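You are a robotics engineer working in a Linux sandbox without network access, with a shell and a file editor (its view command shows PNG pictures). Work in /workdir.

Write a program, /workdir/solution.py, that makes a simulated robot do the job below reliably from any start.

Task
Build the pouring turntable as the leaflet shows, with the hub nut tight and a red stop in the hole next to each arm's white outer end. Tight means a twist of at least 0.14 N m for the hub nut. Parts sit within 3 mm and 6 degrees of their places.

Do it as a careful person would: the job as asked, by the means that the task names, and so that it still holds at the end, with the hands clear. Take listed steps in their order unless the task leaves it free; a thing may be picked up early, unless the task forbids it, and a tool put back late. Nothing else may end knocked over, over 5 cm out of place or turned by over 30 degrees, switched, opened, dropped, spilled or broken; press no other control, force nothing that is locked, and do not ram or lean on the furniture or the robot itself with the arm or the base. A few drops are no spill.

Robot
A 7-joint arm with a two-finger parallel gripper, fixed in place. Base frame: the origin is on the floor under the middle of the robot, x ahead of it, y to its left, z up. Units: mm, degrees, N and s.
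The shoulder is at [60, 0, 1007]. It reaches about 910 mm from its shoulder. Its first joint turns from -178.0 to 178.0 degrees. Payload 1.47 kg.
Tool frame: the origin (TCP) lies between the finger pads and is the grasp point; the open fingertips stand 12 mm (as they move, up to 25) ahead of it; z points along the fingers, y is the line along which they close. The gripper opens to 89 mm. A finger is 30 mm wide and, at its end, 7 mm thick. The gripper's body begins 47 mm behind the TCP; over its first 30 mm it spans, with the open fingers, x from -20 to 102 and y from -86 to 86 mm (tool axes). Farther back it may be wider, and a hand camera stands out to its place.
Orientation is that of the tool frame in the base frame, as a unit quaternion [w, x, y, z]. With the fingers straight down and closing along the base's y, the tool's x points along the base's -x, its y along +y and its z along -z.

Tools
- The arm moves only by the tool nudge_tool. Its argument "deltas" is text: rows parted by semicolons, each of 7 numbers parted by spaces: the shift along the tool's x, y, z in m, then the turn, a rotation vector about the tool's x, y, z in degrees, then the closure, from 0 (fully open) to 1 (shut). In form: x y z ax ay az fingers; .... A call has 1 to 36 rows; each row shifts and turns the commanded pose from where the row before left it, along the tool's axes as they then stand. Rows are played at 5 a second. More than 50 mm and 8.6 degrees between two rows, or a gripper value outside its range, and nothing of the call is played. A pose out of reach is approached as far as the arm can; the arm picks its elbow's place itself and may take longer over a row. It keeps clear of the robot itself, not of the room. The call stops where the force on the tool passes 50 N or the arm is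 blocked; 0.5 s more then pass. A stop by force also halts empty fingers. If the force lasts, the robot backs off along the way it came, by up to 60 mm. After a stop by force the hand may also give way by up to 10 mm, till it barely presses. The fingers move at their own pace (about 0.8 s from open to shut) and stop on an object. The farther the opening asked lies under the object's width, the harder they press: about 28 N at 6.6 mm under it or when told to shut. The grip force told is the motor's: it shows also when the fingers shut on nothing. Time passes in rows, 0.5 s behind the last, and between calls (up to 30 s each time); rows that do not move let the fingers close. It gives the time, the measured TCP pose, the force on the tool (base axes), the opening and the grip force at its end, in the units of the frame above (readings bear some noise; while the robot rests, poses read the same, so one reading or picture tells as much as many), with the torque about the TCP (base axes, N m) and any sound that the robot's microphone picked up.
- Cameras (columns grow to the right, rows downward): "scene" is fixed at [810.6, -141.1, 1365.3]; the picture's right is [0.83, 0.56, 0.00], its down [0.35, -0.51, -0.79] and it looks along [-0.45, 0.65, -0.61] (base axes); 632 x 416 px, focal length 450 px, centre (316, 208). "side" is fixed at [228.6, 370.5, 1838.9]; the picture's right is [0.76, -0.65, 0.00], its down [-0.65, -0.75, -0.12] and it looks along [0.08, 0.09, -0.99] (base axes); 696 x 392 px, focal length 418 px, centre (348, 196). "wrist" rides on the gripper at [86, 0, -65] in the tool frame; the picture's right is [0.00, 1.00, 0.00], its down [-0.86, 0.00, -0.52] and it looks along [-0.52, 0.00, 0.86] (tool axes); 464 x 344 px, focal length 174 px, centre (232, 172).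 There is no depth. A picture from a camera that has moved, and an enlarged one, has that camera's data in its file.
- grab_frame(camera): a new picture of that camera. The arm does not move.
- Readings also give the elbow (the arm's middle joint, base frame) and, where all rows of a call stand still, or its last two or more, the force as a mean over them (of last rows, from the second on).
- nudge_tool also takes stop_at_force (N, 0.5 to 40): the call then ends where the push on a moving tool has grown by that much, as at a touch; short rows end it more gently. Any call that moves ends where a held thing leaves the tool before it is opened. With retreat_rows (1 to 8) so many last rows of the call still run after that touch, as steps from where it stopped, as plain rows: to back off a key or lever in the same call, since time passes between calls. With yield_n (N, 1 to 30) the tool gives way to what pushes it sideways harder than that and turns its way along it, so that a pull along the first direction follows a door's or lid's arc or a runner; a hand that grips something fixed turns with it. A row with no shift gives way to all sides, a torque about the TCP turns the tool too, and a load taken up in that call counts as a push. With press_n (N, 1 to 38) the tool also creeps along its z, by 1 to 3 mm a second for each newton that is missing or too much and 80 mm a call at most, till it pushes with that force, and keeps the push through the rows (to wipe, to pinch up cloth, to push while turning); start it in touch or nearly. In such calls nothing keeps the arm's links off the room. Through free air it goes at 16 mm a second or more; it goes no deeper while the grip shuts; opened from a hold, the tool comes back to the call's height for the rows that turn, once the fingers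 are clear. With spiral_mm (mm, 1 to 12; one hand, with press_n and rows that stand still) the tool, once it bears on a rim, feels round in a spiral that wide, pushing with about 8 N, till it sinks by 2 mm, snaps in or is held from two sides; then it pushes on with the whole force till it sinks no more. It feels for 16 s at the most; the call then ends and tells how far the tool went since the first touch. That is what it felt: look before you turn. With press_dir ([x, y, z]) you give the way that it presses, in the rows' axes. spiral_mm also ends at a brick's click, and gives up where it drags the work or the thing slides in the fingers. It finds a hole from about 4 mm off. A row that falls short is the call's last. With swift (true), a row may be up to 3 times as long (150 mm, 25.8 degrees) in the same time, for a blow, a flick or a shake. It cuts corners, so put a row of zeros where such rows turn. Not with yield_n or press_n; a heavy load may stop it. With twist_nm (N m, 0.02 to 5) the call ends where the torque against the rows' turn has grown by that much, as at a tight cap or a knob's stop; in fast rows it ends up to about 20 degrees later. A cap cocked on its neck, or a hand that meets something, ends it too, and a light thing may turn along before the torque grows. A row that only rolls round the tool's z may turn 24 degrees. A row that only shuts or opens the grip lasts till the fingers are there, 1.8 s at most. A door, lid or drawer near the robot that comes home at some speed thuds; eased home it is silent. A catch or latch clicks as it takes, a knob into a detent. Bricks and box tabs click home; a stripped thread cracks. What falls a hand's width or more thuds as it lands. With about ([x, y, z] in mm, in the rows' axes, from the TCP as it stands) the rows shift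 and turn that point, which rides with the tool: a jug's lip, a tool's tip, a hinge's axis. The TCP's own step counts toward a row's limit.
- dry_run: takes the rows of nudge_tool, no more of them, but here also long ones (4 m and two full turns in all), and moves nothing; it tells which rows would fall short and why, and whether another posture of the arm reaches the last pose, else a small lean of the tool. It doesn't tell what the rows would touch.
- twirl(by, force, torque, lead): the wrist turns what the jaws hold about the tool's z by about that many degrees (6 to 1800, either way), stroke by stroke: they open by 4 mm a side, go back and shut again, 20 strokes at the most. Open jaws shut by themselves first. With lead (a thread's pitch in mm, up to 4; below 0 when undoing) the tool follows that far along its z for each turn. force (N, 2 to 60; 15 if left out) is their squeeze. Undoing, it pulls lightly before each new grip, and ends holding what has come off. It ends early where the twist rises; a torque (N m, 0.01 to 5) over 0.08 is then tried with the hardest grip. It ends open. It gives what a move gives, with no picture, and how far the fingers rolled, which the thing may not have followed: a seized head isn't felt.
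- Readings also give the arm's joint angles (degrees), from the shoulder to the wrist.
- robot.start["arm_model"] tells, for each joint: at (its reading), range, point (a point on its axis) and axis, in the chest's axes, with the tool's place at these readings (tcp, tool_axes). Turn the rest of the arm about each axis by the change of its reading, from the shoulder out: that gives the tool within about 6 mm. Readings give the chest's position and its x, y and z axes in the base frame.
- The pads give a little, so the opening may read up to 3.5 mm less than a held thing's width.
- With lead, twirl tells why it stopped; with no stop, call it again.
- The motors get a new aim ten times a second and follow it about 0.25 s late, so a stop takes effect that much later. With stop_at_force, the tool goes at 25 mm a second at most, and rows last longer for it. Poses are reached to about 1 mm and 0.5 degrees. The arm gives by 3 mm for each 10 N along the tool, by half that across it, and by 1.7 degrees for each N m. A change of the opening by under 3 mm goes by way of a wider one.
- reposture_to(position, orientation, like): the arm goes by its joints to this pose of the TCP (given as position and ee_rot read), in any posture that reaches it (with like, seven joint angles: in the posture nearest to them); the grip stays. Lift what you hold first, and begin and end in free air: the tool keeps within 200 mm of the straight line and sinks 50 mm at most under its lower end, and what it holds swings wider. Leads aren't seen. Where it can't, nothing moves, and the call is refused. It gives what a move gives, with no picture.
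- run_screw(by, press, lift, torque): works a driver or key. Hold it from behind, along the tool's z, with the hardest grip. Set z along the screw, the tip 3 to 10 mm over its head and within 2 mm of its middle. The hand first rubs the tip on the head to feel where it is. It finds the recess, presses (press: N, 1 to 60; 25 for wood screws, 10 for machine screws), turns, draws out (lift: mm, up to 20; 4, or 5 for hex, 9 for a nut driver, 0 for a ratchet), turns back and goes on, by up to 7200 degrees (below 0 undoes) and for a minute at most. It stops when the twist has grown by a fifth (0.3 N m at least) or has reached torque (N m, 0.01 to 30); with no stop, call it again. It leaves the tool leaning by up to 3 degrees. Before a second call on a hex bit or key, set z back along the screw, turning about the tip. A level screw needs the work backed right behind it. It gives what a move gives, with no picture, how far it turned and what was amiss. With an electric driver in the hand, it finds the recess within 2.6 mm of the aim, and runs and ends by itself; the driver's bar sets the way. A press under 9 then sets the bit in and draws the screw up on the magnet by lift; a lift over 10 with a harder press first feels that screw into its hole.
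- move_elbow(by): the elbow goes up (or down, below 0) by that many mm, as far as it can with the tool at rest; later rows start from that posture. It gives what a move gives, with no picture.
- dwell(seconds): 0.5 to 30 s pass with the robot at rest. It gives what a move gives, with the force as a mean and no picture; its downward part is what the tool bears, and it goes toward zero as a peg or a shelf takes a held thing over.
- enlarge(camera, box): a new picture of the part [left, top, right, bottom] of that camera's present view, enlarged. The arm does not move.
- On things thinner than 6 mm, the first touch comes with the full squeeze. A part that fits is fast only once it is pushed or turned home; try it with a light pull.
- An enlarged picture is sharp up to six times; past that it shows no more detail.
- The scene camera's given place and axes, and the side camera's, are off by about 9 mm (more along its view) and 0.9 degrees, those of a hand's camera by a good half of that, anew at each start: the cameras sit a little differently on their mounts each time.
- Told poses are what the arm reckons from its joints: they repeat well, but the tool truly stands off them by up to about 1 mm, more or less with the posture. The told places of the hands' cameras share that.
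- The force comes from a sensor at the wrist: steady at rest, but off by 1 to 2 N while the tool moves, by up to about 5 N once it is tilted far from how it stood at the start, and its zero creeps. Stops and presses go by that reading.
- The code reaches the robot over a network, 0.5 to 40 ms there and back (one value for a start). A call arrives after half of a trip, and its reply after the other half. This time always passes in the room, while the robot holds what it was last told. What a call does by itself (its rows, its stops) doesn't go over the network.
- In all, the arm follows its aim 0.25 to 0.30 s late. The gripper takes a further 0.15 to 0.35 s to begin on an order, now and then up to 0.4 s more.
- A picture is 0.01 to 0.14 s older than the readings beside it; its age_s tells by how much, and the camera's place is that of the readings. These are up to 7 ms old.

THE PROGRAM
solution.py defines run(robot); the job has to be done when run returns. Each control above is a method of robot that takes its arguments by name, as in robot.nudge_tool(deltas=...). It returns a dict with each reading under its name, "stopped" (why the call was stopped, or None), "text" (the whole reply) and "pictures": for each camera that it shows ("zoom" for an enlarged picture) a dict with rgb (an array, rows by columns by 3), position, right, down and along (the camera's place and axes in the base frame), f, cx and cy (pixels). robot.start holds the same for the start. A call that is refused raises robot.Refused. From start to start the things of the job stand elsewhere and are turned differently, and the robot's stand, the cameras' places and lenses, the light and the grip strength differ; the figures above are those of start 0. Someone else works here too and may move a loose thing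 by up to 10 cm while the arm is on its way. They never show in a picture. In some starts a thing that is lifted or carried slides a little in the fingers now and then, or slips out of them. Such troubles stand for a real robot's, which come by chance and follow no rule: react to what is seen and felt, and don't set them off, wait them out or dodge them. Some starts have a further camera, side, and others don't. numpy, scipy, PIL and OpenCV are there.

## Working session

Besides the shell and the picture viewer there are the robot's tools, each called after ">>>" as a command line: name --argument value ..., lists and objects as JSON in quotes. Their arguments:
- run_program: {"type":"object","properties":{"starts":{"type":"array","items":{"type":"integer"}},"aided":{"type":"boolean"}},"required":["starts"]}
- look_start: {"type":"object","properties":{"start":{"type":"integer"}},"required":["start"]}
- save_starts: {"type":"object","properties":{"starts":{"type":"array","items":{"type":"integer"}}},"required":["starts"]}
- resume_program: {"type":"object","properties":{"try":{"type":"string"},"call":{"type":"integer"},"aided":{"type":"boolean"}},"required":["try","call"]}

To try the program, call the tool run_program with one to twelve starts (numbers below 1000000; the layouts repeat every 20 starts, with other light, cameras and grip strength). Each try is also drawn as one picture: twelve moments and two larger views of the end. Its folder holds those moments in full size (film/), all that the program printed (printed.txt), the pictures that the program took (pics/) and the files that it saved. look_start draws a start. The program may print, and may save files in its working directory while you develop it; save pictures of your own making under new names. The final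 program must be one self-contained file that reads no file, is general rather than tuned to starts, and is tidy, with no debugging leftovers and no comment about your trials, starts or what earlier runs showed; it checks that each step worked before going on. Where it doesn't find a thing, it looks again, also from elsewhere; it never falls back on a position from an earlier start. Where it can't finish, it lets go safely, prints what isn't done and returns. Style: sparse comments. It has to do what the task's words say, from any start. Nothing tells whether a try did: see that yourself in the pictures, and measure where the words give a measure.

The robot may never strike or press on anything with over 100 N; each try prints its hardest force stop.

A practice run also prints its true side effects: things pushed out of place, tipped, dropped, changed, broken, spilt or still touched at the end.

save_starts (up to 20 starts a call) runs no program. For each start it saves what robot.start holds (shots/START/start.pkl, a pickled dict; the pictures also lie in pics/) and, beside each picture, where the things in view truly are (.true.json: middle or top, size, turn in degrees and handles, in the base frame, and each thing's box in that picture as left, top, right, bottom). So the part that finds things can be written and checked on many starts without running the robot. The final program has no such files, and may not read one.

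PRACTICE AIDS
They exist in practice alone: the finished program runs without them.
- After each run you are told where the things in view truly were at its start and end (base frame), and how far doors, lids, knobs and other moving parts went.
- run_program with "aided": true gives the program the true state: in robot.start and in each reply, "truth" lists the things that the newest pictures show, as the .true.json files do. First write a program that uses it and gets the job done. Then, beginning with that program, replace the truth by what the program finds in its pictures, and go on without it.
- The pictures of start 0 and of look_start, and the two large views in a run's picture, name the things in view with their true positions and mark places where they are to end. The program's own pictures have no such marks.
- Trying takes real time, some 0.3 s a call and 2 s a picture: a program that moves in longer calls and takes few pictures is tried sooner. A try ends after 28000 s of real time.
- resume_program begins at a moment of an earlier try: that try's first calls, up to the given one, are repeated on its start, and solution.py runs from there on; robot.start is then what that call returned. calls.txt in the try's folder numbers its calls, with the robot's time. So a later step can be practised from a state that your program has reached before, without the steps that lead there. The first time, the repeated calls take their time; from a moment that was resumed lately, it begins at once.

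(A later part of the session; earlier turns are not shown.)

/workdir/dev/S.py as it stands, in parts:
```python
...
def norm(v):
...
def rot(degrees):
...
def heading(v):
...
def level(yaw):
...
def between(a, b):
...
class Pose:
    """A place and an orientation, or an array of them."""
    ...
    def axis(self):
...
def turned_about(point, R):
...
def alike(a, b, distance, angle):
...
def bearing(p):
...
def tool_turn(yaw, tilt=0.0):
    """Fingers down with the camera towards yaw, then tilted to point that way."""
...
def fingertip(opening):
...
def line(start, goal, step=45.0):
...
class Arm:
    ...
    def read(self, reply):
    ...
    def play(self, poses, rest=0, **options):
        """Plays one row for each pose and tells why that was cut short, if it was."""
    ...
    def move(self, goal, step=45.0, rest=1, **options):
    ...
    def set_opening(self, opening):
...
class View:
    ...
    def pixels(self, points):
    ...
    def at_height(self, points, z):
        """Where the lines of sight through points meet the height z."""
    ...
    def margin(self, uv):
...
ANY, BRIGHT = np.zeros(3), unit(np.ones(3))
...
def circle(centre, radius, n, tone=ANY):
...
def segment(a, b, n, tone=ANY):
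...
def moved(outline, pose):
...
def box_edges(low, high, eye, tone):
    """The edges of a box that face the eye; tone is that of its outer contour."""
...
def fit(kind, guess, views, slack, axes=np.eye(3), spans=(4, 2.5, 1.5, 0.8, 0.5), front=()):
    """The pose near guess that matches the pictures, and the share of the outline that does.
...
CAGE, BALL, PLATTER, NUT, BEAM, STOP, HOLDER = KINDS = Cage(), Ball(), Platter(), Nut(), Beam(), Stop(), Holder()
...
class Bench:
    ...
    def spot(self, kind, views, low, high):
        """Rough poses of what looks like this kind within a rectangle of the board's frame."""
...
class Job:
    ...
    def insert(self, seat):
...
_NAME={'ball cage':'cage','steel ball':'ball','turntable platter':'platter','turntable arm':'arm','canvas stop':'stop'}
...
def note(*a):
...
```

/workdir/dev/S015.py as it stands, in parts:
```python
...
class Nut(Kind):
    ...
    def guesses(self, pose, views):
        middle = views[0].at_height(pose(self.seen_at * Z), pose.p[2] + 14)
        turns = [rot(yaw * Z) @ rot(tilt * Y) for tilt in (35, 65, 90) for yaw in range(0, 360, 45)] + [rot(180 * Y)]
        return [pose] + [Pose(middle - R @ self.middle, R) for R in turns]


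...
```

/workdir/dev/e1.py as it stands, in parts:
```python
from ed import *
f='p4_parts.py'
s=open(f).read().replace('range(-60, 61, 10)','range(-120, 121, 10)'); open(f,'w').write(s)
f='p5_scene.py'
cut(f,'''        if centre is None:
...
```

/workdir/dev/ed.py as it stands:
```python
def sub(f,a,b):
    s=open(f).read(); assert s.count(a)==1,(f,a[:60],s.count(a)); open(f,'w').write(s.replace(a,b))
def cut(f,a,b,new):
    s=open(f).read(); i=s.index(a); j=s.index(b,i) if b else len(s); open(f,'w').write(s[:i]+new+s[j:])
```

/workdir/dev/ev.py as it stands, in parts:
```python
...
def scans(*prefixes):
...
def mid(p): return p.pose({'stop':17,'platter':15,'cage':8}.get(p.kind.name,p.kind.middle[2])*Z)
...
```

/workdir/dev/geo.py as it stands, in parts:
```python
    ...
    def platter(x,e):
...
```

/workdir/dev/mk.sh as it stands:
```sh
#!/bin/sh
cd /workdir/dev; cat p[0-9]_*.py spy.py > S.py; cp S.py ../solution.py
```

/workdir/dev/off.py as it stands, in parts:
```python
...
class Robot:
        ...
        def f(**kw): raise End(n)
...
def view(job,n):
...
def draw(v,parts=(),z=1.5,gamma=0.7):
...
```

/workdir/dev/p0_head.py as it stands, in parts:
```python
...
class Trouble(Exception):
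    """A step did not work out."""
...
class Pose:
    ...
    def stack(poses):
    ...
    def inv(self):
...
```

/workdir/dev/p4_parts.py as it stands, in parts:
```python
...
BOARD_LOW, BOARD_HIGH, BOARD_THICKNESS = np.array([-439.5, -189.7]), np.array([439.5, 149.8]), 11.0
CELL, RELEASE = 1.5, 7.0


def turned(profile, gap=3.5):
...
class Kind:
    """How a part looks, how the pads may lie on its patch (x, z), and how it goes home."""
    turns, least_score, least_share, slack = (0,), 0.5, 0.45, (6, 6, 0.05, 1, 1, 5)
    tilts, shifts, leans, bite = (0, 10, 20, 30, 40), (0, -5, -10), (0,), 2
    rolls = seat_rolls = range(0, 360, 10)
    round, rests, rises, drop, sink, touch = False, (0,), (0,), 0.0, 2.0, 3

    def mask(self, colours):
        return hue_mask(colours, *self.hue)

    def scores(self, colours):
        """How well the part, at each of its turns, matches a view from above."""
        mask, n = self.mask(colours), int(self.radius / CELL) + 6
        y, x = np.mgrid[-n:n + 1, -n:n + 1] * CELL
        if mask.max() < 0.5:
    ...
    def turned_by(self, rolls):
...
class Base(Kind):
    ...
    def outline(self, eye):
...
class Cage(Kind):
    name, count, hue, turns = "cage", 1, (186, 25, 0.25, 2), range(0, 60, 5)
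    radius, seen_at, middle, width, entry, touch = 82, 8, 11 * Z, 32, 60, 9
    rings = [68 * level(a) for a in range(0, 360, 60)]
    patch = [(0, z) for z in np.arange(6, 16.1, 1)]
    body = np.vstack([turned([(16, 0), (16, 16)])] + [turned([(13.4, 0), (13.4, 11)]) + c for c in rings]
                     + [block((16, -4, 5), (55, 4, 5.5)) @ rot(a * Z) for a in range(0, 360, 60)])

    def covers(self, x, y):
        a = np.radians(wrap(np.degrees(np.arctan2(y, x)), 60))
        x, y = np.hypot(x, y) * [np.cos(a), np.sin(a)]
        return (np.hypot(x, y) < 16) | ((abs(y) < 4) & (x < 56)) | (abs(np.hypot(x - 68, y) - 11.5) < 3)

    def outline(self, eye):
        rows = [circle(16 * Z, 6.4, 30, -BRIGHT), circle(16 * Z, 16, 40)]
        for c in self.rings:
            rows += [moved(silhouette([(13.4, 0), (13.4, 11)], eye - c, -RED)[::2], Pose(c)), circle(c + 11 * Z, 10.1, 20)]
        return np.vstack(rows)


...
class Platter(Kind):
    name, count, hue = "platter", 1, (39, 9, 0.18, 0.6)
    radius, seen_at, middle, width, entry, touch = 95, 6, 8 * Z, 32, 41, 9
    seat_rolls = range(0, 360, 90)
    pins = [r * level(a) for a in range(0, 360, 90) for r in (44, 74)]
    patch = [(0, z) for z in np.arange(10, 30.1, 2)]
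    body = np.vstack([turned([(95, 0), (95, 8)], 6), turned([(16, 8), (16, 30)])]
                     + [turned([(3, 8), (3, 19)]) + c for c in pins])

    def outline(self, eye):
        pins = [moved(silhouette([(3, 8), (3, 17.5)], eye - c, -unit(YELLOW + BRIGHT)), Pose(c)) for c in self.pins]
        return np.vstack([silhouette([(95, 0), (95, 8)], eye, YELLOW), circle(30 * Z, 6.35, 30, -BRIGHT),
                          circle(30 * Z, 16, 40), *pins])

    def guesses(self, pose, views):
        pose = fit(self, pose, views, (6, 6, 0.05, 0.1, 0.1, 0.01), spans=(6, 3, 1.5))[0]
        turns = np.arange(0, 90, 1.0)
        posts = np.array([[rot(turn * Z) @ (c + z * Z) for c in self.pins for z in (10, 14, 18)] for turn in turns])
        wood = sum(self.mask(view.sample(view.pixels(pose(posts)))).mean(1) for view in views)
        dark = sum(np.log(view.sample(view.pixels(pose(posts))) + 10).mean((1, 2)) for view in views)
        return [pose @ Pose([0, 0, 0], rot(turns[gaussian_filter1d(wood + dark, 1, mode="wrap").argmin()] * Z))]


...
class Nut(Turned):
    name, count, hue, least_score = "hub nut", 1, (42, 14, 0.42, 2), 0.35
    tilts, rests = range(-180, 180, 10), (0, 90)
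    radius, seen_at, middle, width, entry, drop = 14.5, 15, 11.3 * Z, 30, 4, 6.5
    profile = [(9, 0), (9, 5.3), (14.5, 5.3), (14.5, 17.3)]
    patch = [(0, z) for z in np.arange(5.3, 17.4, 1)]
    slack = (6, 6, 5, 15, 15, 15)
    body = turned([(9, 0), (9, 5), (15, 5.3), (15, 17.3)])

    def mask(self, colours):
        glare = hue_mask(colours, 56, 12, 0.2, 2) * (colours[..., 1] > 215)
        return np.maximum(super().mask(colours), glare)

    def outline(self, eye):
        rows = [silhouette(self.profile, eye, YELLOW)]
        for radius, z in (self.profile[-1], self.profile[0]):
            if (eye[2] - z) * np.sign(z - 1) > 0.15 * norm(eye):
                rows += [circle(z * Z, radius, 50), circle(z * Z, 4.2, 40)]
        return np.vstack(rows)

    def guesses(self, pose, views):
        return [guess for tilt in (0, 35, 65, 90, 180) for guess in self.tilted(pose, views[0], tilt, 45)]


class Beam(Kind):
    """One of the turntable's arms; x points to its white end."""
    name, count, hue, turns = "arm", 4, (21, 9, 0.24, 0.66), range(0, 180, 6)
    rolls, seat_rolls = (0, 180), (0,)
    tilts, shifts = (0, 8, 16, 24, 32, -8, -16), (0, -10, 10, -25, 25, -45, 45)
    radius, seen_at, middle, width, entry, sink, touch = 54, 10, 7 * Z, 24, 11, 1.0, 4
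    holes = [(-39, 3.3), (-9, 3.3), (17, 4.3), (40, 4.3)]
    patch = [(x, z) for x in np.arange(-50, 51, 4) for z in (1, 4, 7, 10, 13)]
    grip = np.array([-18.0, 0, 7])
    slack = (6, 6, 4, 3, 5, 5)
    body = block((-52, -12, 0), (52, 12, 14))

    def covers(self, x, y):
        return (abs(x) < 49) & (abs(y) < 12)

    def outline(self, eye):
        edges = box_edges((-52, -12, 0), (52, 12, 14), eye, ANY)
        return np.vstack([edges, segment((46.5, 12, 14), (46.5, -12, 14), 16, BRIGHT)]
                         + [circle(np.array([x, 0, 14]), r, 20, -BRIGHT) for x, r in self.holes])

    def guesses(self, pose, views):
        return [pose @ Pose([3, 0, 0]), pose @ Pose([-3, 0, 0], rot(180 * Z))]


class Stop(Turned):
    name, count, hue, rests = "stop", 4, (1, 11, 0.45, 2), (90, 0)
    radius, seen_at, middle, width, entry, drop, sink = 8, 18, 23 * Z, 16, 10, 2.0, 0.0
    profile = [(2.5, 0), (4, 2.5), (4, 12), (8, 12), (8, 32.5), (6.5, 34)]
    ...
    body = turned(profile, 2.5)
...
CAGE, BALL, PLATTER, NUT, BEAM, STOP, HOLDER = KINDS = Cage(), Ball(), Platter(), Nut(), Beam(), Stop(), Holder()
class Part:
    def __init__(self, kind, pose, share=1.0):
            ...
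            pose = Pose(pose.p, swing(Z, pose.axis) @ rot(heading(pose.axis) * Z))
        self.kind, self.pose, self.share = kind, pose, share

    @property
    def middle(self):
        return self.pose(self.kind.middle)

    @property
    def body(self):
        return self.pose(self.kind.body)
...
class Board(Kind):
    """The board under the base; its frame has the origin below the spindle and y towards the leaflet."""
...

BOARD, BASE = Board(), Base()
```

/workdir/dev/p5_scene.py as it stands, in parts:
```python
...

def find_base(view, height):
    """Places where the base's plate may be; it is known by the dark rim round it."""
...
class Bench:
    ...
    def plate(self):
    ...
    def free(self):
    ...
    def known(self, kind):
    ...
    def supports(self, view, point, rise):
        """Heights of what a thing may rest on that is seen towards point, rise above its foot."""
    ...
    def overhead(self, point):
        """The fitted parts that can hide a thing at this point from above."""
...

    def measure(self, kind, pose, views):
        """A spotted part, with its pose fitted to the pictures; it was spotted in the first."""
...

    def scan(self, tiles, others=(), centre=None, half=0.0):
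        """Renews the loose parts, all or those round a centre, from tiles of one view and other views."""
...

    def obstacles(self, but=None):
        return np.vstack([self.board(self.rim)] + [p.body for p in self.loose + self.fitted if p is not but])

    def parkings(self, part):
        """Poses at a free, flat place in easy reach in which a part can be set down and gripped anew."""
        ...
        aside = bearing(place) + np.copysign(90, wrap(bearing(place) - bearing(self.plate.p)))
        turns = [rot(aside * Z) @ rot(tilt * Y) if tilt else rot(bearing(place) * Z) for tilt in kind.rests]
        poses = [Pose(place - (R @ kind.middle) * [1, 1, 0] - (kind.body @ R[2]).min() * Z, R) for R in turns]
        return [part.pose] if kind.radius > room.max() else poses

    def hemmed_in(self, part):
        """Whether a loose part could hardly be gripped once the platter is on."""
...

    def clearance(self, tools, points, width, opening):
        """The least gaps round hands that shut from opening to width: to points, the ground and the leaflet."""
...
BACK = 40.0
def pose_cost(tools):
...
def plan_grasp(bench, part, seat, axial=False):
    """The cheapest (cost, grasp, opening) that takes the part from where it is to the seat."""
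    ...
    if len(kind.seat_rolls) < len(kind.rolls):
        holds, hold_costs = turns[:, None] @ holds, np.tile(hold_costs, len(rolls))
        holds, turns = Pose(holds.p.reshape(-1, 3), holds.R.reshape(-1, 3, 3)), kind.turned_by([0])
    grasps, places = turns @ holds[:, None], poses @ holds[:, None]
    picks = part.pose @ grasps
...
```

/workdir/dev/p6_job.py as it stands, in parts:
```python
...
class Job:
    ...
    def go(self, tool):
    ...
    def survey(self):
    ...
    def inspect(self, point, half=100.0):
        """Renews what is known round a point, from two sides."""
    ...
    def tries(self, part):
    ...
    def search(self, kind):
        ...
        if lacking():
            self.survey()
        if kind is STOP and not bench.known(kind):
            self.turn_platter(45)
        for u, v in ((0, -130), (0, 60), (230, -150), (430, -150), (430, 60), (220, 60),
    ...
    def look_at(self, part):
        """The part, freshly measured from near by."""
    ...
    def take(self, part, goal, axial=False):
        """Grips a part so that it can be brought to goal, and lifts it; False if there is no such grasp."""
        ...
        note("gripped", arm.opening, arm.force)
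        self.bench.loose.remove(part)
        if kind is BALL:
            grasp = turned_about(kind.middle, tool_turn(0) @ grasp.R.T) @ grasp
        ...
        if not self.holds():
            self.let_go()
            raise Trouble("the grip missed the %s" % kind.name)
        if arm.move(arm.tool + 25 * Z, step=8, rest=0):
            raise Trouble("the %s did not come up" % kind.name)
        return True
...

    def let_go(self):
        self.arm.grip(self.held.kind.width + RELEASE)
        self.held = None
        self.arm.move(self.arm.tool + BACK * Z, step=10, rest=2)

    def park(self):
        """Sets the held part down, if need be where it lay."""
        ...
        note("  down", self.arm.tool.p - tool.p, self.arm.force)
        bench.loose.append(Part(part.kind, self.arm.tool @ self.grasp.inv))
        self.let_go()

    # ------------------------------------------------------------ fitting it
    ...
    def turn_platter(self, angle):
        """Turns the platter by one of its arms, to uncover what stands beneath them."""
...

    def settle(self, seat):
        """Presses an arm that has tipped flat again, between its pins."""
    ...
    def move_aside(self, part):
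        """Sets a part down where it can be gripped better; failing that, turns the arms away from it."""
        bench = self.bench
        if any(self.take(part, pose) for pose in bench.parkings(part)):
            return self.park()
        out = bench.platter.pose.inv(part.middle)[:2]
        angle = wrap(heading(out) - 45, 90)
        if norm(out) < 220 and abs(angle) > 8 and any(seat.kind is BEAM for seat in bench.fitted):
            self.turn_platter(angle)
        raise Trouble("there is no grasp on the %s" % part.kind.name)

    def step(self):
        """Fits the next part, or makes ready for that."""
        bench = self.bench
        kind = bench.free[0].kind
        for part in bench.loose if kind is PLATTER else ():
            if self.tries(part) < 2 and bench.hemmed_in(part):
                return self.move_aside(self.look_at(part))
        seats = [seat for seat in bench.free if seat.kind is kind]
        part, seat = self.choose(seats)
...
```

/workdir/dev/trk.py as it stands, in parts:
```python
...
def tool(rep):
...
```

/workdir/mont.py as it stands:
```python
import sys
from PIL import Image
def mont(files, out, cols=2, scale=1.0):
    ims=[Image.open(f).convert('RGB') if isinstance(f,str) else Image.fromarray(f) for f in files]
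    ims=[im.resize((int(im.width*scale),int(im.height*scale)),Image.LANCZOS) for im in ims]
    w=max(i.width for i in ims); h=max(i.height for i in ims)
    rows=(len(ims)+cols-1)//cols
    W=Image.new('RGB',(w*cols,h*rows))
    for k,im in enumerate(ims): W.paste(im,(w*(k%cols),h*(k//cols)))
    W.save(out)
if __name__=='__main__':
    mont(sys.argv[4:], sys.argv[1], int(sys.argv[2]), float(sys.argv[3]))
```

View /tmp/m.png

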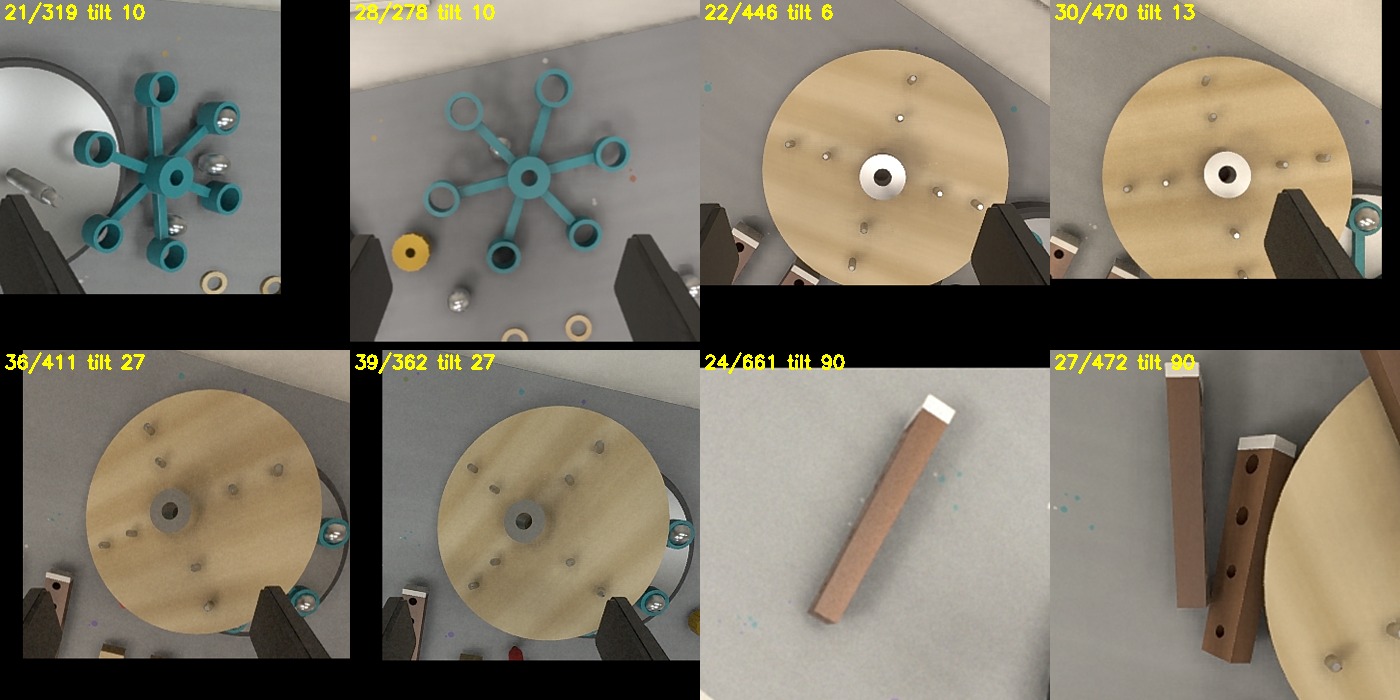

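```bash
cd /workdir/dev; cat hook2.py; (python3 hook2.py 016_start21 016_start22 016_start24 016_start27 2>&1 | grep 016_) & (python3 hook2.py 016_start28 016_start30 016_start36 016_start39 2>&1 | grep 016_); wait
```

```text
"""Pickles every scan of replayed tries: scans/RUN.pkl"""
import sys,pickle,os,numpy as np,off,S
os.makedirs('scans',exist_ok=True)
def pv(v): return dict(rgb=v.rgb.astype(np.uint8),told=(v.told.p,v.told.R),f=v.f,centre=v.centre,opening=v.opening,reading=(v.reading.p,v.reading.R),number=v.number)
def state(b): return dict(board=(b.board.p,b.board.R),base=(b.base.offset.p,b.base.offset.R),cage=(b.cage.offset.p,b.cage.offset.R),platter=(b.platter.offset.p,b.platter.offset.R),
    filled=[s.filled for s in b.seats],loose=[(p.kind.name,p.pose.p,p.pose.R,p.share) for p in b.loose],clutter=b.clutter)
scan=S.Bench.scan
for run in sys.argv[1:]:
    out=[]
    def hooked(self,tiles,others=(),centre=None,half=0.0):
        c=tiles[0].camera
        rec=dict(state=state(self),tiles=[pv(v) for v in tiles],others=[pv(v) for v in others],centre=centre,half=half,mount=(c.mount.p,c.mount.R),gain=c.gain.copy(),truth=S._spy.truth)
        scan(self,tiles,others,centre,half); rec['after']=state(self); out.append(rec)
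    S.Bench.scan=hooked
    off.play(run,log='/tmp/off_%s.txt'%run)
    pickle.dump(out,open('scans/%s.pkl'%run,'wb')); print(run,len(out),flush=True)
016_start21 69
016_start22 67
016_start24 77
016_start27 55
016_start28 69
016_start30 78
016_start36 76
016_start39 56
```

```bash
cd /workdir/dev; cat > /tmp/a.py <<'E'
import sys; sys.path.insert(0,'/workdir/dev')
from ev import *
for run,kind,n0 in ((21,CAGE,32),(28,CAGE,34),(22,PLATTER,173),(30,PLATTER,206),(36,PLATTER,180),(39,PLATTER,177),(24,BEAM,380),(27,BEAM,330)):
    kind.least_score=0.15; out=[]
    for r in scans('016_start%d'%run):
        if r.n<n0: continue
        b=r.bench
        for t in r.truth:
            if S._NAME.get(t['name'])==kind.name and t['tilt']>4:
                c=np.array(t['centre'])
                if r.centre is not None and norm((r.centre-c)[:2])>120: continue
                sp=[(sc,norm((p.p-c)[:2])) for p,sc in b.spot(kind,r.tiles,b.LOW,b.HIGH) if norm((p.p-c)[:2])<50]
                out.append('%d%s:%s'%(r.n,'i' if r.others else 's','%.2f/%.0f'%sp[0] if sp else '-'))
        if len(out)>7: break
    print(run,kind.name,*out)
E
python3 /tmp/a.py
```

```text
21 cage 40s:0.86/1 51s:0.87/2 87i:0.64/6 111s:0.86/2 141i:0.64/6 164s:0.86/2 189i:0.64/6 212s:0.86/2
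28 cage 42s:0.78/7 51s:0.77/8 77i:0.70/3 100s:0.77/7 126i:0.71/3 149s:0.77/8 177i:0.70/3 203s:0.77/8
22 platter 180s:0.96/2 194s:0.96/2 198i:0.70/7 205s:0.96/2 240i:0.69/6 261s:0.96/2 290i:0.70/6 312s:0.96/2
30 platter 214s:0.90/3 230s:0.90/3 262i:0.63/8 285s:0.91/4 314i:0.63/7 337s:0.91/3 365i:0.63/7 389s:0.90/4
36 platter 187s:0.74/4 201s:0.74/4 210i:0.70/10 253s:0.74/4 261i:0.69/10 304s:0.74/4 312i:0.69/10 354s:0.74/4
39 platter 184s:0.75/3 198s:0.74/3 207i:0.69/9 250s:0.75/3 258i:0.69/10 298i:0.66/27 305s:0.75/5 313i:0.69/10
24 arm 442i:0.63/4 446i:0.53/14 468s:0.94/3 472i:0.58/3 479s:0.94/4 485i:0.58/3 493s:0.94/3 499i:0.58/4
27 arm 334s:0.64/2 334s:0.64/40 345i:0.81/38 345i:0.81/1 369i:0.76/37 369i:0.76/3 399s:0.68/4 399s:0.68/41
```

```bash
cd /workdir/dev; cat > /tmp/e.py <<'E'
import sys; sys.path.insert(0,'/workdir/dev')
from ed import *
sub('p4_parts.py','''    round, rests, rises, drop, sink, touch = False, (0,), (0,), 0.0, 2.0, 3
''','''    round, rests, props, rises, drop, sink, touch = False, (0,), (), (0,), 0.0, 2.0, 3
''')
sub('p4_parts.py','''    rings = [68 * level(a) for a in range(0, 360, 60)]
''','''    rings, props = [68 * level(a) for a in range(0, 360, 60)], PROPPED
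''')
sub('p4_parts.py','''    seat_rolls = range(0, 360, 90)
''','''    seat_rolls, props = range(0, 360, 90), PROPPED
''')
sub('p4_parts.py','''CELL, RELEASE = 1.5, 7.0
''','''CELL, RELEASE = 1.5, 7.0
PROPPED = [0 * Z] + [18 * level(a) for a in range(0, 360, 60)]
''')
sub('p4_parts.py','''    slack = (6, 6, 4, 3, 5, 5)
''','''    slack, props = (6, 6, 4, 3, 5, 5), list(product((0, 45, 90, -45), (0, 20, -20), (0,)))
    flip = turned_about(middle, rot(180 * X))
''')
cut('p4_parts.py','        edges = box_edges((-52, -12, 0), (52, 12, 14), eye, ANY)','class Stop','''        if eye[2] < 7:
            return moved(self.outline(self.flip(eye)), self.flip)
        rows, side = [box_edges((-52, -12, 0), (52, 12, 14), eye, ANY)], np.copysign(1, eye[1])
        if eye[2] > 14 + 0.25 * norm(eye):
            rows += [segment((46.5, 12, 14), (46.5, -12, 14), 16, BRIGHT)]
            rows += [circle(np.array([x, 0, 14]), r, 20, -BRIGHT) for x, r in self.holes]
        if abs(eye[1]) > 12 + 0.5 * norm(eye):
            rows += [segment((46.5, 12 * side, 7 - 7 * side), (46.5, 12 * side, 7 + 7 * side), 10, BRIGHT)]
        return np.vstack(rows)

    def guesses(self, pose, views):
        return [pose @ Pose([3, 0, 0]), pose @ Pose([-3, 0, 0], rot(180 * Z))]


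''')
sub('p4_parts.py','''        self.kind, self.pose, self.share = kind, pose, share
''','''        if kind is BEAM and pose.axis[2] < 0:
            pose = pose @ kind.flip
        self.kind, self.pose, self.share = kind, pose, share
''')
cut('p5_scene.py','    def measure(self, kind, pose, views):','    def scan(','''    def measure(self, kind, spot, views):
        """A spotted part, with its pose fitted to the pictures; it was spotted in the first."""
        def best(guesses, slack, spans, most_lift):
            fits = (fit(kind, guess, views, slack, spans=spans, front=self.overhead(guess(kind.middle))) for guess in guesses)
            return sorted(fits, key=lambda f: 0.3 * (not -3.5 < self.lift(f[0](kind.body)) < most_lift) - f[1])[:3]

        def placed(rise, R):
            return [Pose(views[0].at_height(seen, z + rise + kind.seen_at) - kind.seen_at * R[:, 2], R)
                    for z in self.supports(views[0], seen, kind.seen_at)]

        seen = spot(kind.seen_at * Z)
        slacks = [np.multiply(kind.slack, [1, 1, 0.03, 0.1, 0.1, 1]), kind.slack][:len(views)]
        guesses = [guess for pose in placed(0, spot.R) for guess in kind.guesses(pose, views)]
        guesses = [pose for slack in slacks for pose, _ in best(guesses, slack, (5, 2.5), 3.5)]
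        pose, share = best(guesses, slacks[-1], (2.5, 1.5, 0.8, 0.5), 3.5)[0]
        if share < 0.8 and kind.props:
            guesses = [pose for rise in (6, 24) for turn in kind.props for pose in placed(rise, spot.R @ rot(turn))]
            guesses = [guess for pose, _ in best(guesses, LOOSE, (12, 7, 4), 25) for guess in kind.guesses(pose, views)]
            other, more = best(guesses, LOOSE, (5, 2.5, 1.5, 0.8, 0.5), 25)[0]
            if more > share + 0.1:
                pose, share = other, more
        lift, middle = self.lift(pose(kind.body)), pose(kind.middle)
        if abs(lift) < 3.5:
            pose += views[0].at_height(middle, middle[2] - lift) - middle
        return Part(kind, pose, share)

''')
sub('p5_scene.py','''def find_base(view, height):''','''LOOSE = (10, 10, 12, 12, 12, 10)


def find_base(view, height):''')
E
python3 /tmp/e.py; ./mk.sh; cat > /tmp/a.py <<'E'
import sys; sys.path.insert(0,'/workdir/dev')
from ev import *
cases=((21,CAGE,32),(28,CAGE,34),(22,PLATTER,173),(30,PLATTER,206),(36,PLATTER,180),(39,PLATTER,177),(24,BEAM,380),(27,BEAM,330))
for run,kind,n0 in cases[int(sys.argv[1])::2]:
    out=[]; S.KINDS=[kind]; t0=time.time()
    for r in scans('016_start%d'%run):
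        if r.n<n0: continue
        b=r.bench; done=False
        for t in r.truth:
            if S._NAME.get(t['name'])==kind.name and t['tilt']>4:
                c=np.array(t['centre'])
                if r.centre is not None and norm((r.centre-c)[:2])>100: continue
                if not done: old=list(b.loose); b.scan(r.tiles,r.others,r.centre,r.half); done=True
                P=[p for p in b.loose if p not in old and norm(mid(p)-c)<25]
                out.append('%d%s:%s'%(r.n,'i' if r.others else 's','%.2f e%.0f t%.0f/%d'%(P[0].share,norm(mid(P[0])-c),between(P[0].pose.axis,Z),t['tilt']) if P else '-'))
        if len(out)>5: break
    print(run,kind.name,' | '.join(out),'%.0fs'%(time.time()-t0))
E
python3 /tmp/a.py 0 & python3 /tmp/a.py 1; wait
```

```text
28 cage 42s:0.90 e2 t10/10 | 51s:0.91 e2 t10/10 | 77i:0.91 e2 t10/10 | 100s:0.89 e2 t10/10 | 126i:0.90 e2 t10/10 | 149s:0.89 e2 t10/10 5s
30 platter 214s:0.98 e2 t13/13 | 230s:1.00 e2 t13/13 | 262i:0.95 e2 t13/13 | 285s:0.99 e2 t13/13 | 314i:0.98 e2 t13/13 | 337s:0.99 e2 t13/13 6s
39 platter 184s:- | 198s:- | 207i:- | 250s:- | 258i:- | 298i:- 9s
27 arm 334s:0.95 e2 t90/90 | 334s:- | 345i:0.58 e7 t74/90 | 345i:0.98 e1 t48/131 | 369i:0.86 e3 t87/90 | 369i:0.98 e1 t48/131 6s
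21 cage 40s:0.88 e2 t10/10 | 51s:0.88 e2 t10/10 | 111s:0.88 e2 t10/10 | 164s:0.88 e2 t10/10 | 212s:0.87 e2 t10/10 | 261s:0.86 e2 t10/10 5s
22 platter 180s:0.98 e1 t6/6 | 194s:0.99 e1 t6/6 | 198i:0.99 e1 t6/6 | 205s:0.99 e1 t6/6 | 240i:0.99 e1 t6/6 | 261s:0.98 e1 t6/6 5s
36 platter 187s:- | 201s:- | 210i:- | 253s:- | 261i:- | 304s:- 10s
24 arm 442i:0.95 e2 t88/90 | 446i:0.85 e2 t89/90 | 468s:0.86 e1 t89/90 | 472i:0.94 e2 t89/90 | 479s:0.90 e2 t89/90 | 485i:0.98 e2 t89/90 9s
```

```bash
cd /workdir/dev; cat > /tmp/b.py <<'E'
import sys; sys.path.insert(0,'/workdir/dev')
from ev import *
ims=[]
for run,n in ((36,187),(36,210),(39,207)):
    r=next(r for r in scans('016_start%d'%run) if r.n==n); b=r.bench
    t=[t for t in r.truth if 'platter' in t['name']][0]
    for sp,sc in b.spot(PLATTER,r.tiles,b.LOW,b.HIGH):
        tile=max(r.tiles,key=lambda view: view.margin(view.pixels(sp.p))/view.f)
        p=b.measure(PLATTER,sp,[tile,*r.others]); print(run,n,'%.2f'%sc,p.share,mid(p),t['centre'],between(p.pose.axis,Z),b.lift(p.body),b.supports(tile,sp(6*Z),6))
    ims.append(draw(tile,[(PLATTER,p.pose)],1))
cv2.imwrite('/tmp/m.png',np.hstack(ims)[...,::-1])
E
python3 /tmp/b.py
```

```text
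36 187 0.74 0.20776282355382084 [276.  554.1 776.7] [271.0, 559.0, 796.0] 0.0513795850747795 0.0 [np.float64(741.6633685113507), 761.6691870545309]
36 210 0.70 0.09801436104543865 [290.3 558.6 778.5] [271.0, 559.0, 796.0] 1.0963960463829747 0.0 [np.float64(741.6615401955858), 761.6691870545309]
39 207 0.69 0.10578988940796874 [324.5 521.6 779.3] [310.0, 525.0, 797.0] 2.088200711228392 0.0 [np.float64(742.1618406614347), 762.1694124754242]
```

View /tmp/m.png

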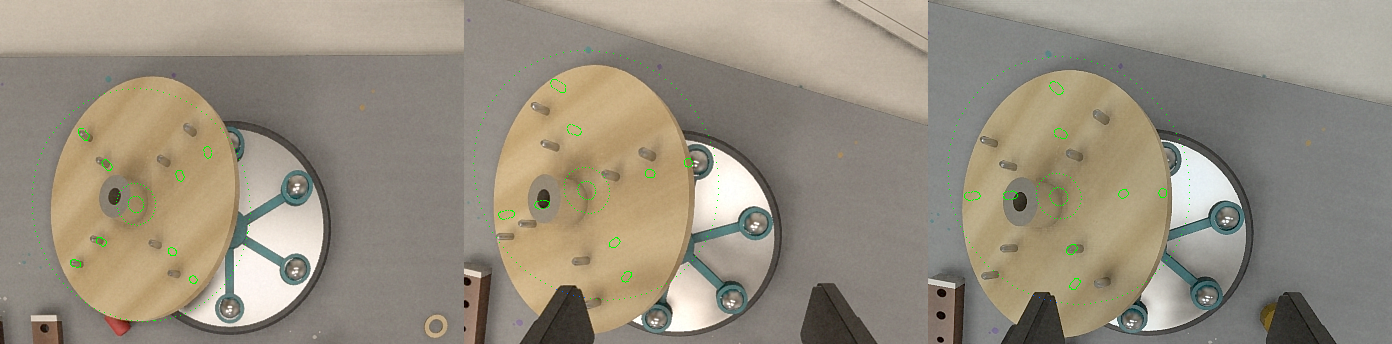

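```bash
cd /workdir/dev; cat > /tmp/e.py <<'E'
import sys; sys.path.insert(0,'/workdir/dev')
from ed import *
sub('p4_parts.py','PROPPED = [0 * Z] + [18 * level(a) for a in range(0, 360, 60)]','PROPPED = [0 * Z] + [tilt * level(a + tilt) for tilt in (15, 32) for a in range(0, 360, 45)]')
sub('p5_scene.py','best(guesses, LOOSE, (12, 7, 4), 25)','best(guesses, LOOSE, (16, 10, 6, 3), 25)')
E
python3 /tmp/e.py; ./mk.sh; python3 /tmp/a.py 0 & python3 /tmp/a.py 1; wait
```

```text
28 cage 42s:0.90 e2 t10/10 | 51s:0.91 e2 t10/10 | 77i:0.91 e2 t10/10 | 100s:0.89 e2 t10/10 | 126i:0.90 e2 t10/10 | 149s:0.89 e2 t10/10 10s
30 platter 214s:0.98 e2 t13/13 | 230s:1.00 e2 t13/13 | 262i:0.95 e2 t13/13 | 285s:0.99 e2 t13/13 | 314i:0.98 e2 t13/13 | 337s:0.99 e2 t13/13 11s
39 platter 184s:0.99 e2 t27/27 | 198s:0.98 e2 t27/27 | 207i:- | 250s:0.98 e2 t27/27 | 258i:- | 298i:- 19s
27 arm 334s:0.95 e2 t90/90 | 334s:- | 345i:0.65 e5 t84/90 | 345i:0.98 e1 t48/131 | 369i:0.86 e3 t87/90 | 369i:0.98 e1 t48/131 6s
21 cage 40s:0.88 e2 t10/10 | 51s:0.88 e2 t10/10 | 111s:0.88 e2 t10/10 | 164s:0.88 e2 t10/10 | 212s:0.87 e2 t10/10 | 261s:0.86 e2 t10/10 9s
22 platter 180s:0.98 e1 t6/6 | 194s:0.99 e1 t6/6 | 198i:0.99 e1 t6/6 | 205s:0.99 e1 t6/6 | 240i:0.99 e1 t6/6 | 261s:0.98 e1 t6/6 12s
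36 platter 187s:0.98 e3 t27/27 | 201s:0.97 e3 t27/27 | 210i:- | 253s:0.99 e3 t27/27 | 261i:- | 304s:0.99 e3 t27/27 23s
24 arm 442i:0.95 e2 t88/90 | 446i:0.85 e2 t89/90 | 468s:0.86 e1 t89/90 | 472i:0.94 e2 t89/90 | 479s:0.90 e2 t89/90 | 485i:0.98 e2 t89/90 8s
```

```bash
cd /workdir/dev; cat > /tmp/e.py <<'E'
import sys; sys.path.insert(0,'/workdir/dev')
from ed import *
sub('p5_scene.py','''            other, more = best(guesses, LOOSE''','''            guesses += [part.pose for part in self.known(kind) if norm((part.middle - seen)[:2]) < kind.radius / 2]
            other, more = best(guesses, LOOSE''')
E
python3 /tmp/e.py; ./mk.sh; sed -i 's/b=r.bench; done=False/b=r.bench; done=False; b.loose=prev if out else b.loose/; s/        if len(out)>5: break/        prev=b.loose\n        if len(out)>5: break/' /tmp/a.py; python3 /tmp/a.py 0 & python3 /tmp/a.py 1; wait
```

```text
28 cage 42s:0.90 e2 t10/10 | 51s:0.91 e2 t10/10 | 77i:0.91 e2 t10/10 | 100s:0.89 e2 t10/10 | 126i:0.90 e2 t10/10 | 149s:0.89 e2 t10/10 9s
30 platter 214s:0.98 e2 t13/13 | 230s:1.00 e2 t13/13 | 262i:0.95 e2 t13/13 | 285s:0.99 e2 t13/13 | 314i:0.98 e2 t13/13 | 337s:0.99 e2 t13/13 11s
39 platter 184s:0.99 e2 t27/27 | 198s:0.98 e2 t27/27 | 207i:0.97 e2 t27/27 | 250s:0.98 e2 t27/27 | 258i:0.97 e2 t27/27 | 298i:0.93 e3 t27/27 18s
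27 arm 334s:0.95 e2 t90/90 | 334s:- | 345i:0.95 e2 t90/90 | 345i:0.98 e1 t48/131 | 369i:0.86 e3 t87/90 | 369i:0.98 e1 t48/131 7s
21 cage 40s:0.88 e2 t10/10 | 51s:0.88 e2 t10/10 | 111s:0.88 e2 t10/10 | 164s:0.88 e2 t10/10 | 212s:0.87 e2 t10/10 | 261s:0.86 e2 t10/10 8s
22 platter 180s:0.98 e1 t6/6 | 194s:0.99 e1 t6/6 | 198i:0.99 e1 t6/6 | 205s:0.99 e1 t6/6 | 240i:0.99 e1 t6/6 | 261s:0.98 e1 t6/6 11s
36 platter 187s:0.98 e3 t27/27 | 201s:0.98 e3 t27/27 | 210i:0.95 e4 t28/27 | 253s:0.99 e3 t27/27 | 261i:0.95 e4 t27/27 | 304s:0.99 e3 t27/27 22s
24 arm 442i:0.95 e2 t88/90 | 446i:0.85 e2 t89/90 | 468s:0.86 e1 t89/90 | 472i:0.95 e2 t89/90 | 479s:0.90 e2 t89/90 | 485i:0.98 e2 t89/90 9s
```

```bash
cd /workdir/dev; cat > /tmp/e.py <<'E'
import sys; sys.path.insert(0,'/workdir/dev')
from ed import *
P4,P5,P6='p4_parts.py','p5_scene.py','p6_job.py'
sub(P4,'round, rests, props, rises, drop, sink, touch = False, (0,), (),','round, rests, props, rises, drop, sink, touch = False, [0 * Y], (),')
sub(P4,'tilts, rests = range(-180, 180, 10), (0, 90)','tilts, rests = range(-180, 180, 10), [0 * Y, 90 * Y]')
sub(P4,'(1, 11, 0.45, 2), (90, 0)','(1, 11, 0.45, 2), [90 * Y, 0 * Y]')
sub(P4,'tilts, shifts = (0, 8, 16, 24, 32, -8, -16), (0, -10, 10, -25, 25, -45, 45)','tilts, shifts = (*range(-32, 33, 8), -44, 44, -56, 56), (0, -10, 10, -25, 25, -40, 40, -55, 55, -70, 70)')
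sub(P4,'''class Stop(Turned):''','''class Edgewise(Beam):
    """An arm on its narrow side. It is set down aslant, and so falls flat."""
    width, grip, rests = 14, 13 * Z, [45 * X, -45 * X]
    patch = [(x, z) for x in np.arange(-50, 51, 4) for z in (6, 9, 12, 15, 18)]

    @cached_property
    def holds(self):
        tools, costs = Beam.holds.func(self)
        sides = Pose.stack([turned_about(self.middle, rot(turn * X)) for turn in (90, -90)])
        return (sides[:, None] @ tools).flat, np.tile(costs, 2)


class Stop(Turned):''')
sub(P4,'BOARD, BASE = Board(), Base()','BOARD, BASE, EDGEWISE = Board(), Base(), Edgewise()')
sub('p0_head.py','''    @property
    def axis(self):''','''    @property
    def flat(self):
        return Pose(self.p.reshape(-1, 3), self.R.reshape(-1, 3, 3))

    @property
    def axis(self):''')
sub(P5,'''        holds, hold_costs = turns[:, None] @ holds, np.tile(hold_costs, len(rolls))
        holds, turns = Pose(holds.p.reshape(-1, 3), holds.R.reshape(-1, 3, 3)), kind.turned_by([0])
''','''        holds, hold_costs = (turns[:, None] @ holds).flat, np.tile(hold_costs, len(rolls))
        turns = kind.turned_by([0])
''')
sub(P5,'''        return np.vstack([self.board(self.rim)] + [p.body for p in self.loose + self.fitted if p is not but])
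''','''        return np.vstack([self.board(self.rim)] + [part.body for part in self.others(but) + self.fitted])
''')
sub(P5,'''    def obstacles(self, but=None):''','''    def others(self, part):
        return [other for other in self.loose if part is None or other.pose is not part.pose]

    def obstacles(self, but=None):''')
sub(P5,'''        turns = [rot(aside * Z) @ rot(tilt * Y) if tilt else rot(bearing(place) * Z) for tilt in kind.rests]
''','''        turns = [rot((aside + yaw) * Z) @ rot(rest) for rest in kind.rests for yaw in (0, 90, 180, 270)]
''')
cut(P5,'    def hemmed_in(self, part):','    def clearance(','''    def in_the_way(self, part):
        """Whether a loose part lies on the turntable, or could hardly be gripped once the platter is on."""
        reach = norm((part.body - self.plate.p)[:, :2]).min()
        if part.kind in (BALL, HOLDER) or part.share <= part.kind.least_share or reach > 135:
            return False
        if reach < 85 or part.middle[2] > self.plate.p[2] + 15:
            return True
        if part.kind is PLATTER or self.free[:1] != [self.platter]:
            return False
        self.platter.filled = True
        cost = min(plan_grasp(self, part, pose)[0] for pose in self.parkings(part)[::4])
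        self.platter.filled = False
        note("  hemmed", part.kind.name, cost)
        return cost > 1.5

    def way_out(self, part, tool):
        """The shortest level shift that brings a gripped part out from under the turntable."""
        above = [seat.body for seat in self.overhead(part.middle)]
        if above:
            roof, points = cKDTree(np.vstack(above)[:, :2]), self.obstacles(but=part)
            shifts = [length * level(yaw) for length in range(0, 61, 5) for yaw in range(0, 360 if length else 1, 20)]
            for shift in shifts:
                if roof.query((part.body + shift)[:, :2])[0].min() > 4:
                    body, hand = part.body + shift + 3 * Z, Pose.stack([tool + shift + 3 * Z])
                    if not shift.any() or (cKDTree(points).query(body)[0].min() > 2
                                           and self.clearance(hand, points, part.kind.width, part.kind.width) > 0):
                        return shift
        return 0 * Z

''')
sub(P6,'''        self.bench.loose.remove(part)
''','''        self.bench.loose = self.bench.others(part)
''')
sub(P6,'''        if arm.move(arm.tool + 25 * Z, step=8, rest=0):
''','''        shift = self.bench.way_out(part, tool)
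        if shift.any(): note("WAY OUT", shift)
        clear = arm.tool + shift + 3 * Z
        if arm.play(line(arm.tool, arm.tool + 3 * Z) + line(arm.tool + 3 * Z, clear, 8) * int(shift.any())
                    + line(clear, clear + 22 * Z, 8)):
''')
sub(P6,'''    def let_go(self):
        self.arm.grip(self.held.kind.width + RELEASE)
        self.held = None
        self.arm.move(self.arm.tool + BACK * Z, step=10, rest=2)
''','''    def let_go(self, away=Z):
        self.arm.grip(self.held.kind.width + RELEASE)
        self.held = None
        self.arm.move(self.arm.tool + BACK * away, step=10, rest=2)
''')
sub(P6,'''            self.let_go()
            raise Trouble("the grip missed''','''            self.let_go(-tool.axis)
            raise Trouble("the grip missed''')
sub(P6,'''        bench.loose.append(Part(part.kind, self.arm.tool @ self.grasp.inv))
        self.let_go()
''','''        self.let_go(-tool.axis)
        self.inspect(tool.p, max(100, part.kind.radius + 40))
''')
sub(P6,'''            self.survey()
        if self.unsure:''','''            self.survey()
        self.clear_way()
        if self.unsure:''')
sub(P6,'''        if any(self.take(part, pose) for pose in bench.parkings(part)):
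            return self.park()
''','''        ways = [part, Part(EDGEWISE, part.pose)] if part.kind is BEAM else [part]
        if any(self.take(way, pose) for way in ways for pose in bench.parkings(way)):
            return self.park()
''')
sub(P6,'''    def step(self):
        """Fits the next part, or makes ready for that."""
        bench = self.bench
        kind = bench.free[0].kind
        for part in bench.loose if kind is PLATTER else ():
            if self.tries(part) < 2 and bench.hemmed_in(part):
                return self.move_aside(self.look_at(part))
''','''    def clear_way(self):
        for part in list(self.bench.loose):
            if self.tries(part) < 2 and self.bench.in_the_way(part):
                self.move_aside(self.look_at(part))

    def step(self):
        """Fits the next part, or makes ready for that."""
        bench = self.bench
        kind = bench.free[0].kind
        self.clear_way()
''')
E
python3 /tmp/e.py; ./mk.sh; cat > /tmp/a.py <<'E'
import sys; sys.path.insert(0,'/workdir/dev')
from ev import *
np.set_printoptions(precision=1,suppress=True,linewidth=200)
S.note=print
for run,kind,ns in ((24,BEAM,(472,)),(27,BEAM,(345,369)),(21,CAGE,(40,)),(28,CAGE,(77,)),(36,PLATTER,(187,)),(30,PLATTER,(262,)),(39,PLATTER,(184,)),(22,PLATTER,(198,))):
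  for r in scans('016_start%d'%run):
    if r.n in ns:
        b=r.bench; b.scan(r.tiles,r.others,r.centre,r.half)
        for part in b.known(kind):
            if between(part.pose.axis,Z)<4: continue
            t0=time.time(); seat=[s for s in b.free if s.kind is kind][0]
            print(run,r.n,b.board.inv(part.middle),'tilt %.0f'%between(part.pose.axis,Z),'in way',b.in_the_way(part),'direct %.2f'%plan_grasp(b,part,seat.goal)[0])
            for way in [part]+[Part(EDGEWISE,part.pose)]*(kind is BEAM):
                res=[plan_grasp(b,way,p) for p in b.parkings(way)]
                print('    ',np.array([c for c,_,_ in res]),b.board.inv(b.parkings(way)[0].p),[('%.0f'%between((way.pose@g).axis,-Z),o,g.p.round(),b.way_out(way,way.pose@g)) for c,g,o in res if g][:1],'%.1fs'%(time.time()-t0))
E
python3 /tmp/a.py
```

```text
24 472 [-211.9  -65.8   12.1] tilt 89 in way False direct inf
     [inf inf inf inf] [-189.5 -129.7    0. ] [] 0.1s
     [inf inf inf inf inf 1.8 inf 1.5] [-186.7 -133.8    8.5] [('1', 27, array([  0., -28.,   7.]), array([0., 0., 0.]))] 1.4s
27 345 [-101.4  -19.2   12.8] tilt 48 in way False direct inf
     [inf inf inf inf] [-229.5 -119.7    0. ] [] 0.5s
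     [inf inf inf inf inf inf inf inf] [-226.8 -123.9    8.5] [] 0.8s
27 345 [-135.    -4.6   12.7] tilt 84 in way False direct inf
     [inf inf inf inf] [-229.5 -119.7    0. ] [] 0.0s
     [inf inf inf  2. inf inf inf inf] [-226.8 -123.9    8.5] [('6', 27, array([-25.,  28.,   7.]), array([0., 0., 0.]))] 2.3s
27 369 [-101.6  -19.4   13.6] tilt 48 in way False direct inf
     [inf inf inf inf] [-179.5  -89.7    0. ] [] 0.5s
     [inf inf inf inf inf inf inf inf] [-177.3  -94.1    8.5] [] 0.9s
27 369 [-135.4   -1.4   12.9] tilt 87 in way False direct inf
     [inf inf inf inf] [-179.5  -89.7    0. ] [] 0.0s
     [inf inf inf inf inf  2. inf inf] [-177.3  -94.1    8.5] [('3', 27, array([ 25., -28.,   7.]), array([0., 0., 0.]))] 2.4s
21 40 [118.2  11.1  24.4] tilt 10 in way True direct 0.77
     [0.5 0.5 0.5 0.5] [270.5  20.3  -0. ] [('10', 45, array([ 0.,  0., 33.]), array([0., 0., 0.]))] 1.4s
28 77 [238.8  49.3  24.8] tilt 10 in way False direct 0.90
     [0.7] [238.4  51.2  14. ] [('21', 45, array([ 3.,  0., 33.]), array([0., 0., 0.]))] 0.6s
36 187 [-79.9  16.9  50.7] tilt 27 in way True direct 0.27
     [0.3 0.3 0.3 0.3] [240.5  40.3   0. ] [('27', 45, array([ 0.,  0., 37.]), array([0., 0., 0.]))] 5.2s
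30 262 [-150.    39.5   28.8] tilt 13 in way True direct 0.27
     [0.3 0.3 0.3 0.3] [-239.5   30.3    0. ] [('4', 45, array([ 0.,  7., 39.]), array([0., 0., 0.]))] 3.5s
39 184 [-78.2  19.3  50.7] tilt 27 in way True direct 0.27
     [0.3 0.3 0.3 0.3] [240.5  40.3   0. ] [('27', 45, array([ 0.,  0., 37.]), array([0., 0., 0.]))] 5.2s
22 198 [-172.1   30.5   18.3] tilt 6 in way True direct 0.16
     [0.2 0.2 0.2 0.2] [240.5  40.3   0. ] [('6', 45, array([ 0.,  0., 37.]), array([0., 0., 0.]))] 3.7s
```

```bash
cd /workdir/dev; cat > /tmp/e.py <<'E'
import sys; sys.path.insert(0,'/workdir/dev')
from ed import *
P4,P5,P6='p4_parts.py','p5_scene.py','p6_job.py'
sub(P5,'for yaw in (0, 90, 180, 270)]','for yaw in range(0, 360, 45)]')
sub(P5,'self.parkings(part)[::4]','self.parkings(part)[::8]')
s=open(P5).read().rstrip('\n')+'''


def plan_shove(bench, part):
    """The longest clear run of the shut fingers that pushes an arm lengthwise, but not towards the table's edge."""
    points, runs = bench.obstacles(but=part), []
    for turn, tilt, side in product((0, 180), (0, 20, 40, 55), (0, 5, -5)):
        yaw = heading(part.pose.R[:, 0]) + turn
        height = part.body[:, 2].min() + 3 + 15.5 * np.sin(np.radians(tilt))
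        start = Pose([*part.middle[:2], height], rot(yaw * Z))(np.array([-74, side, 0]))
        run = Pose.stack([Pose(start + s * level(yaw), tool_turn(yaw, tilt)) for s in range(0, 81, 10)])
        run = run @ Pose(-fingertip(0) * Z)
        clear = (pose_cost(run) < np.inf) & (bench.clearance(run, points, 0, 0) > 0)
        clear &= bench.board.inv(run.p + 120 * level(yaw))[:, 1] > BOARD_LOW[1] - 20
        runs.append([run[k] for k in range(np.cumprod(clear).sum())])
    return max(runs, key=len)


'''
open(P5,'w').write(s)
sub(P6,'''    def settle(self, seat):''','''    def shove(self, part):
        run = plan_shove(self.bench, part)
        note("SHOVE", len(run))
        if len(run) > 2:
            self.arm.set_opening(0)
            self.go(run[0] @ Pose(-BACK * Z))
            self.arm.move(run[0], step=4, stop_at_force=5)
            if alike(self.arm.tool, run[0], 3, 3):
                self.arm.move(run[-1], step=4, stop_at_force=6)
            note("  shoved", self.arm.tool.p - run[0].p, self.arm.force)
            self.arm.move(self.arm.tool @ Pose(-BACK * Z), step=10)
            self.inspect(part.middle, 150)

    def settle(self, seat):''')
sub(P6,'''            self.turn_platter(angle)
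        raise Trouble("there is no grasp''','''            self.turn_platter(angle)
        elif part.kind is BEAM:
            self.shove(part)
        raise Trouble("there is no grasp''')
sub(P6,'''"""Sets a part down where it can be gripped better; failing that, turns the arms away from it."""''','''"""Sets a part down where it can be gripped better; failing that, makes room round it."""''')
E
python3 /tmp/e.py; ./mk.sh; cat > /tmp/a.py <<'E'
import sys; sys.path.insert(0,'/workdir/dev')
from ev import *
np.set_printoptions(precision=1,suppress=True,linewidth=200)
S.note=print
for run,kind,ns in ((24,BEAM,(472,)),(27,BEAM,(345,369))):
  for r in scans('016_start%d'%run):
    if r.n in ns:
        b=r.bench; b.scan(r.tiles,r.others,r.centre,r.half)
        for part in b.known(kind):
            if between(part.pose.axis,Z)<4: continue
            t0=time.time()
            way=Part(EDGEWISE,part.pose); res=[plan_grasp(b,way,p) for p in b.parkings(way)]
            run_=plan_shove(b,part)
            print(run,r.n,b.board.inv(part.middle),np.array([c for c,_,_ in res]),len(run_),run_ and (b.board.inv(run_[0].p),b.board.inv(run_[-1].p),between(run_[0].axis,-Z)),'%.1fs'%(time.time()-t0))
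E
python3 /tmp/a.py
```

```text
24 472 [-211.9  -65.8   12.1] [inf inf inf inf inf inf inf inf inf 1.8 1.8 2.3 inf 3.5 1.5 1.7] 9 (array([-197.5, -138.4,   27.3]), array([-213.1,  -60. ,   27.3]), np.float64(0.0)) 4.0s
27 345 [-101.4  -19.2   12.8] [inf inf inf inf inf inf inf inf inf inf inf inf inf inf inf inf] 2 (array([-95.1, -92.9,  26.3]), array([-96. , -82.9,  26.3]), np.float64(0.0)) 0.8s
27 345 [-135.    -4.6   12.7] [inf 2.6 inf 2.2 inf 1.9 2.  2.6 inf inf inf inf inf inf inf inf] 4 (array([-117.9,  -76.8,   27.3]), array([-126.8,  -48.1,   27.3]), np.float64(0.0)) 4.4s
27 369 [-101.6  -19.4   13.6] [inf inf inf inf inf inf inf inf inf inf inf inf inf inf inf inf] 2 (array([-95.2, -93.2,  27.2]), array([-96.1, -83.2,  27.2]), np.float64(0.0)) 0.8s
27 369 [-135.4   -1.4   12.9] [inf inf inf inf inf inf inf inf inf 1.9 2.  2.5 inf inf inf 2.2] 0 [] 4.7s
```

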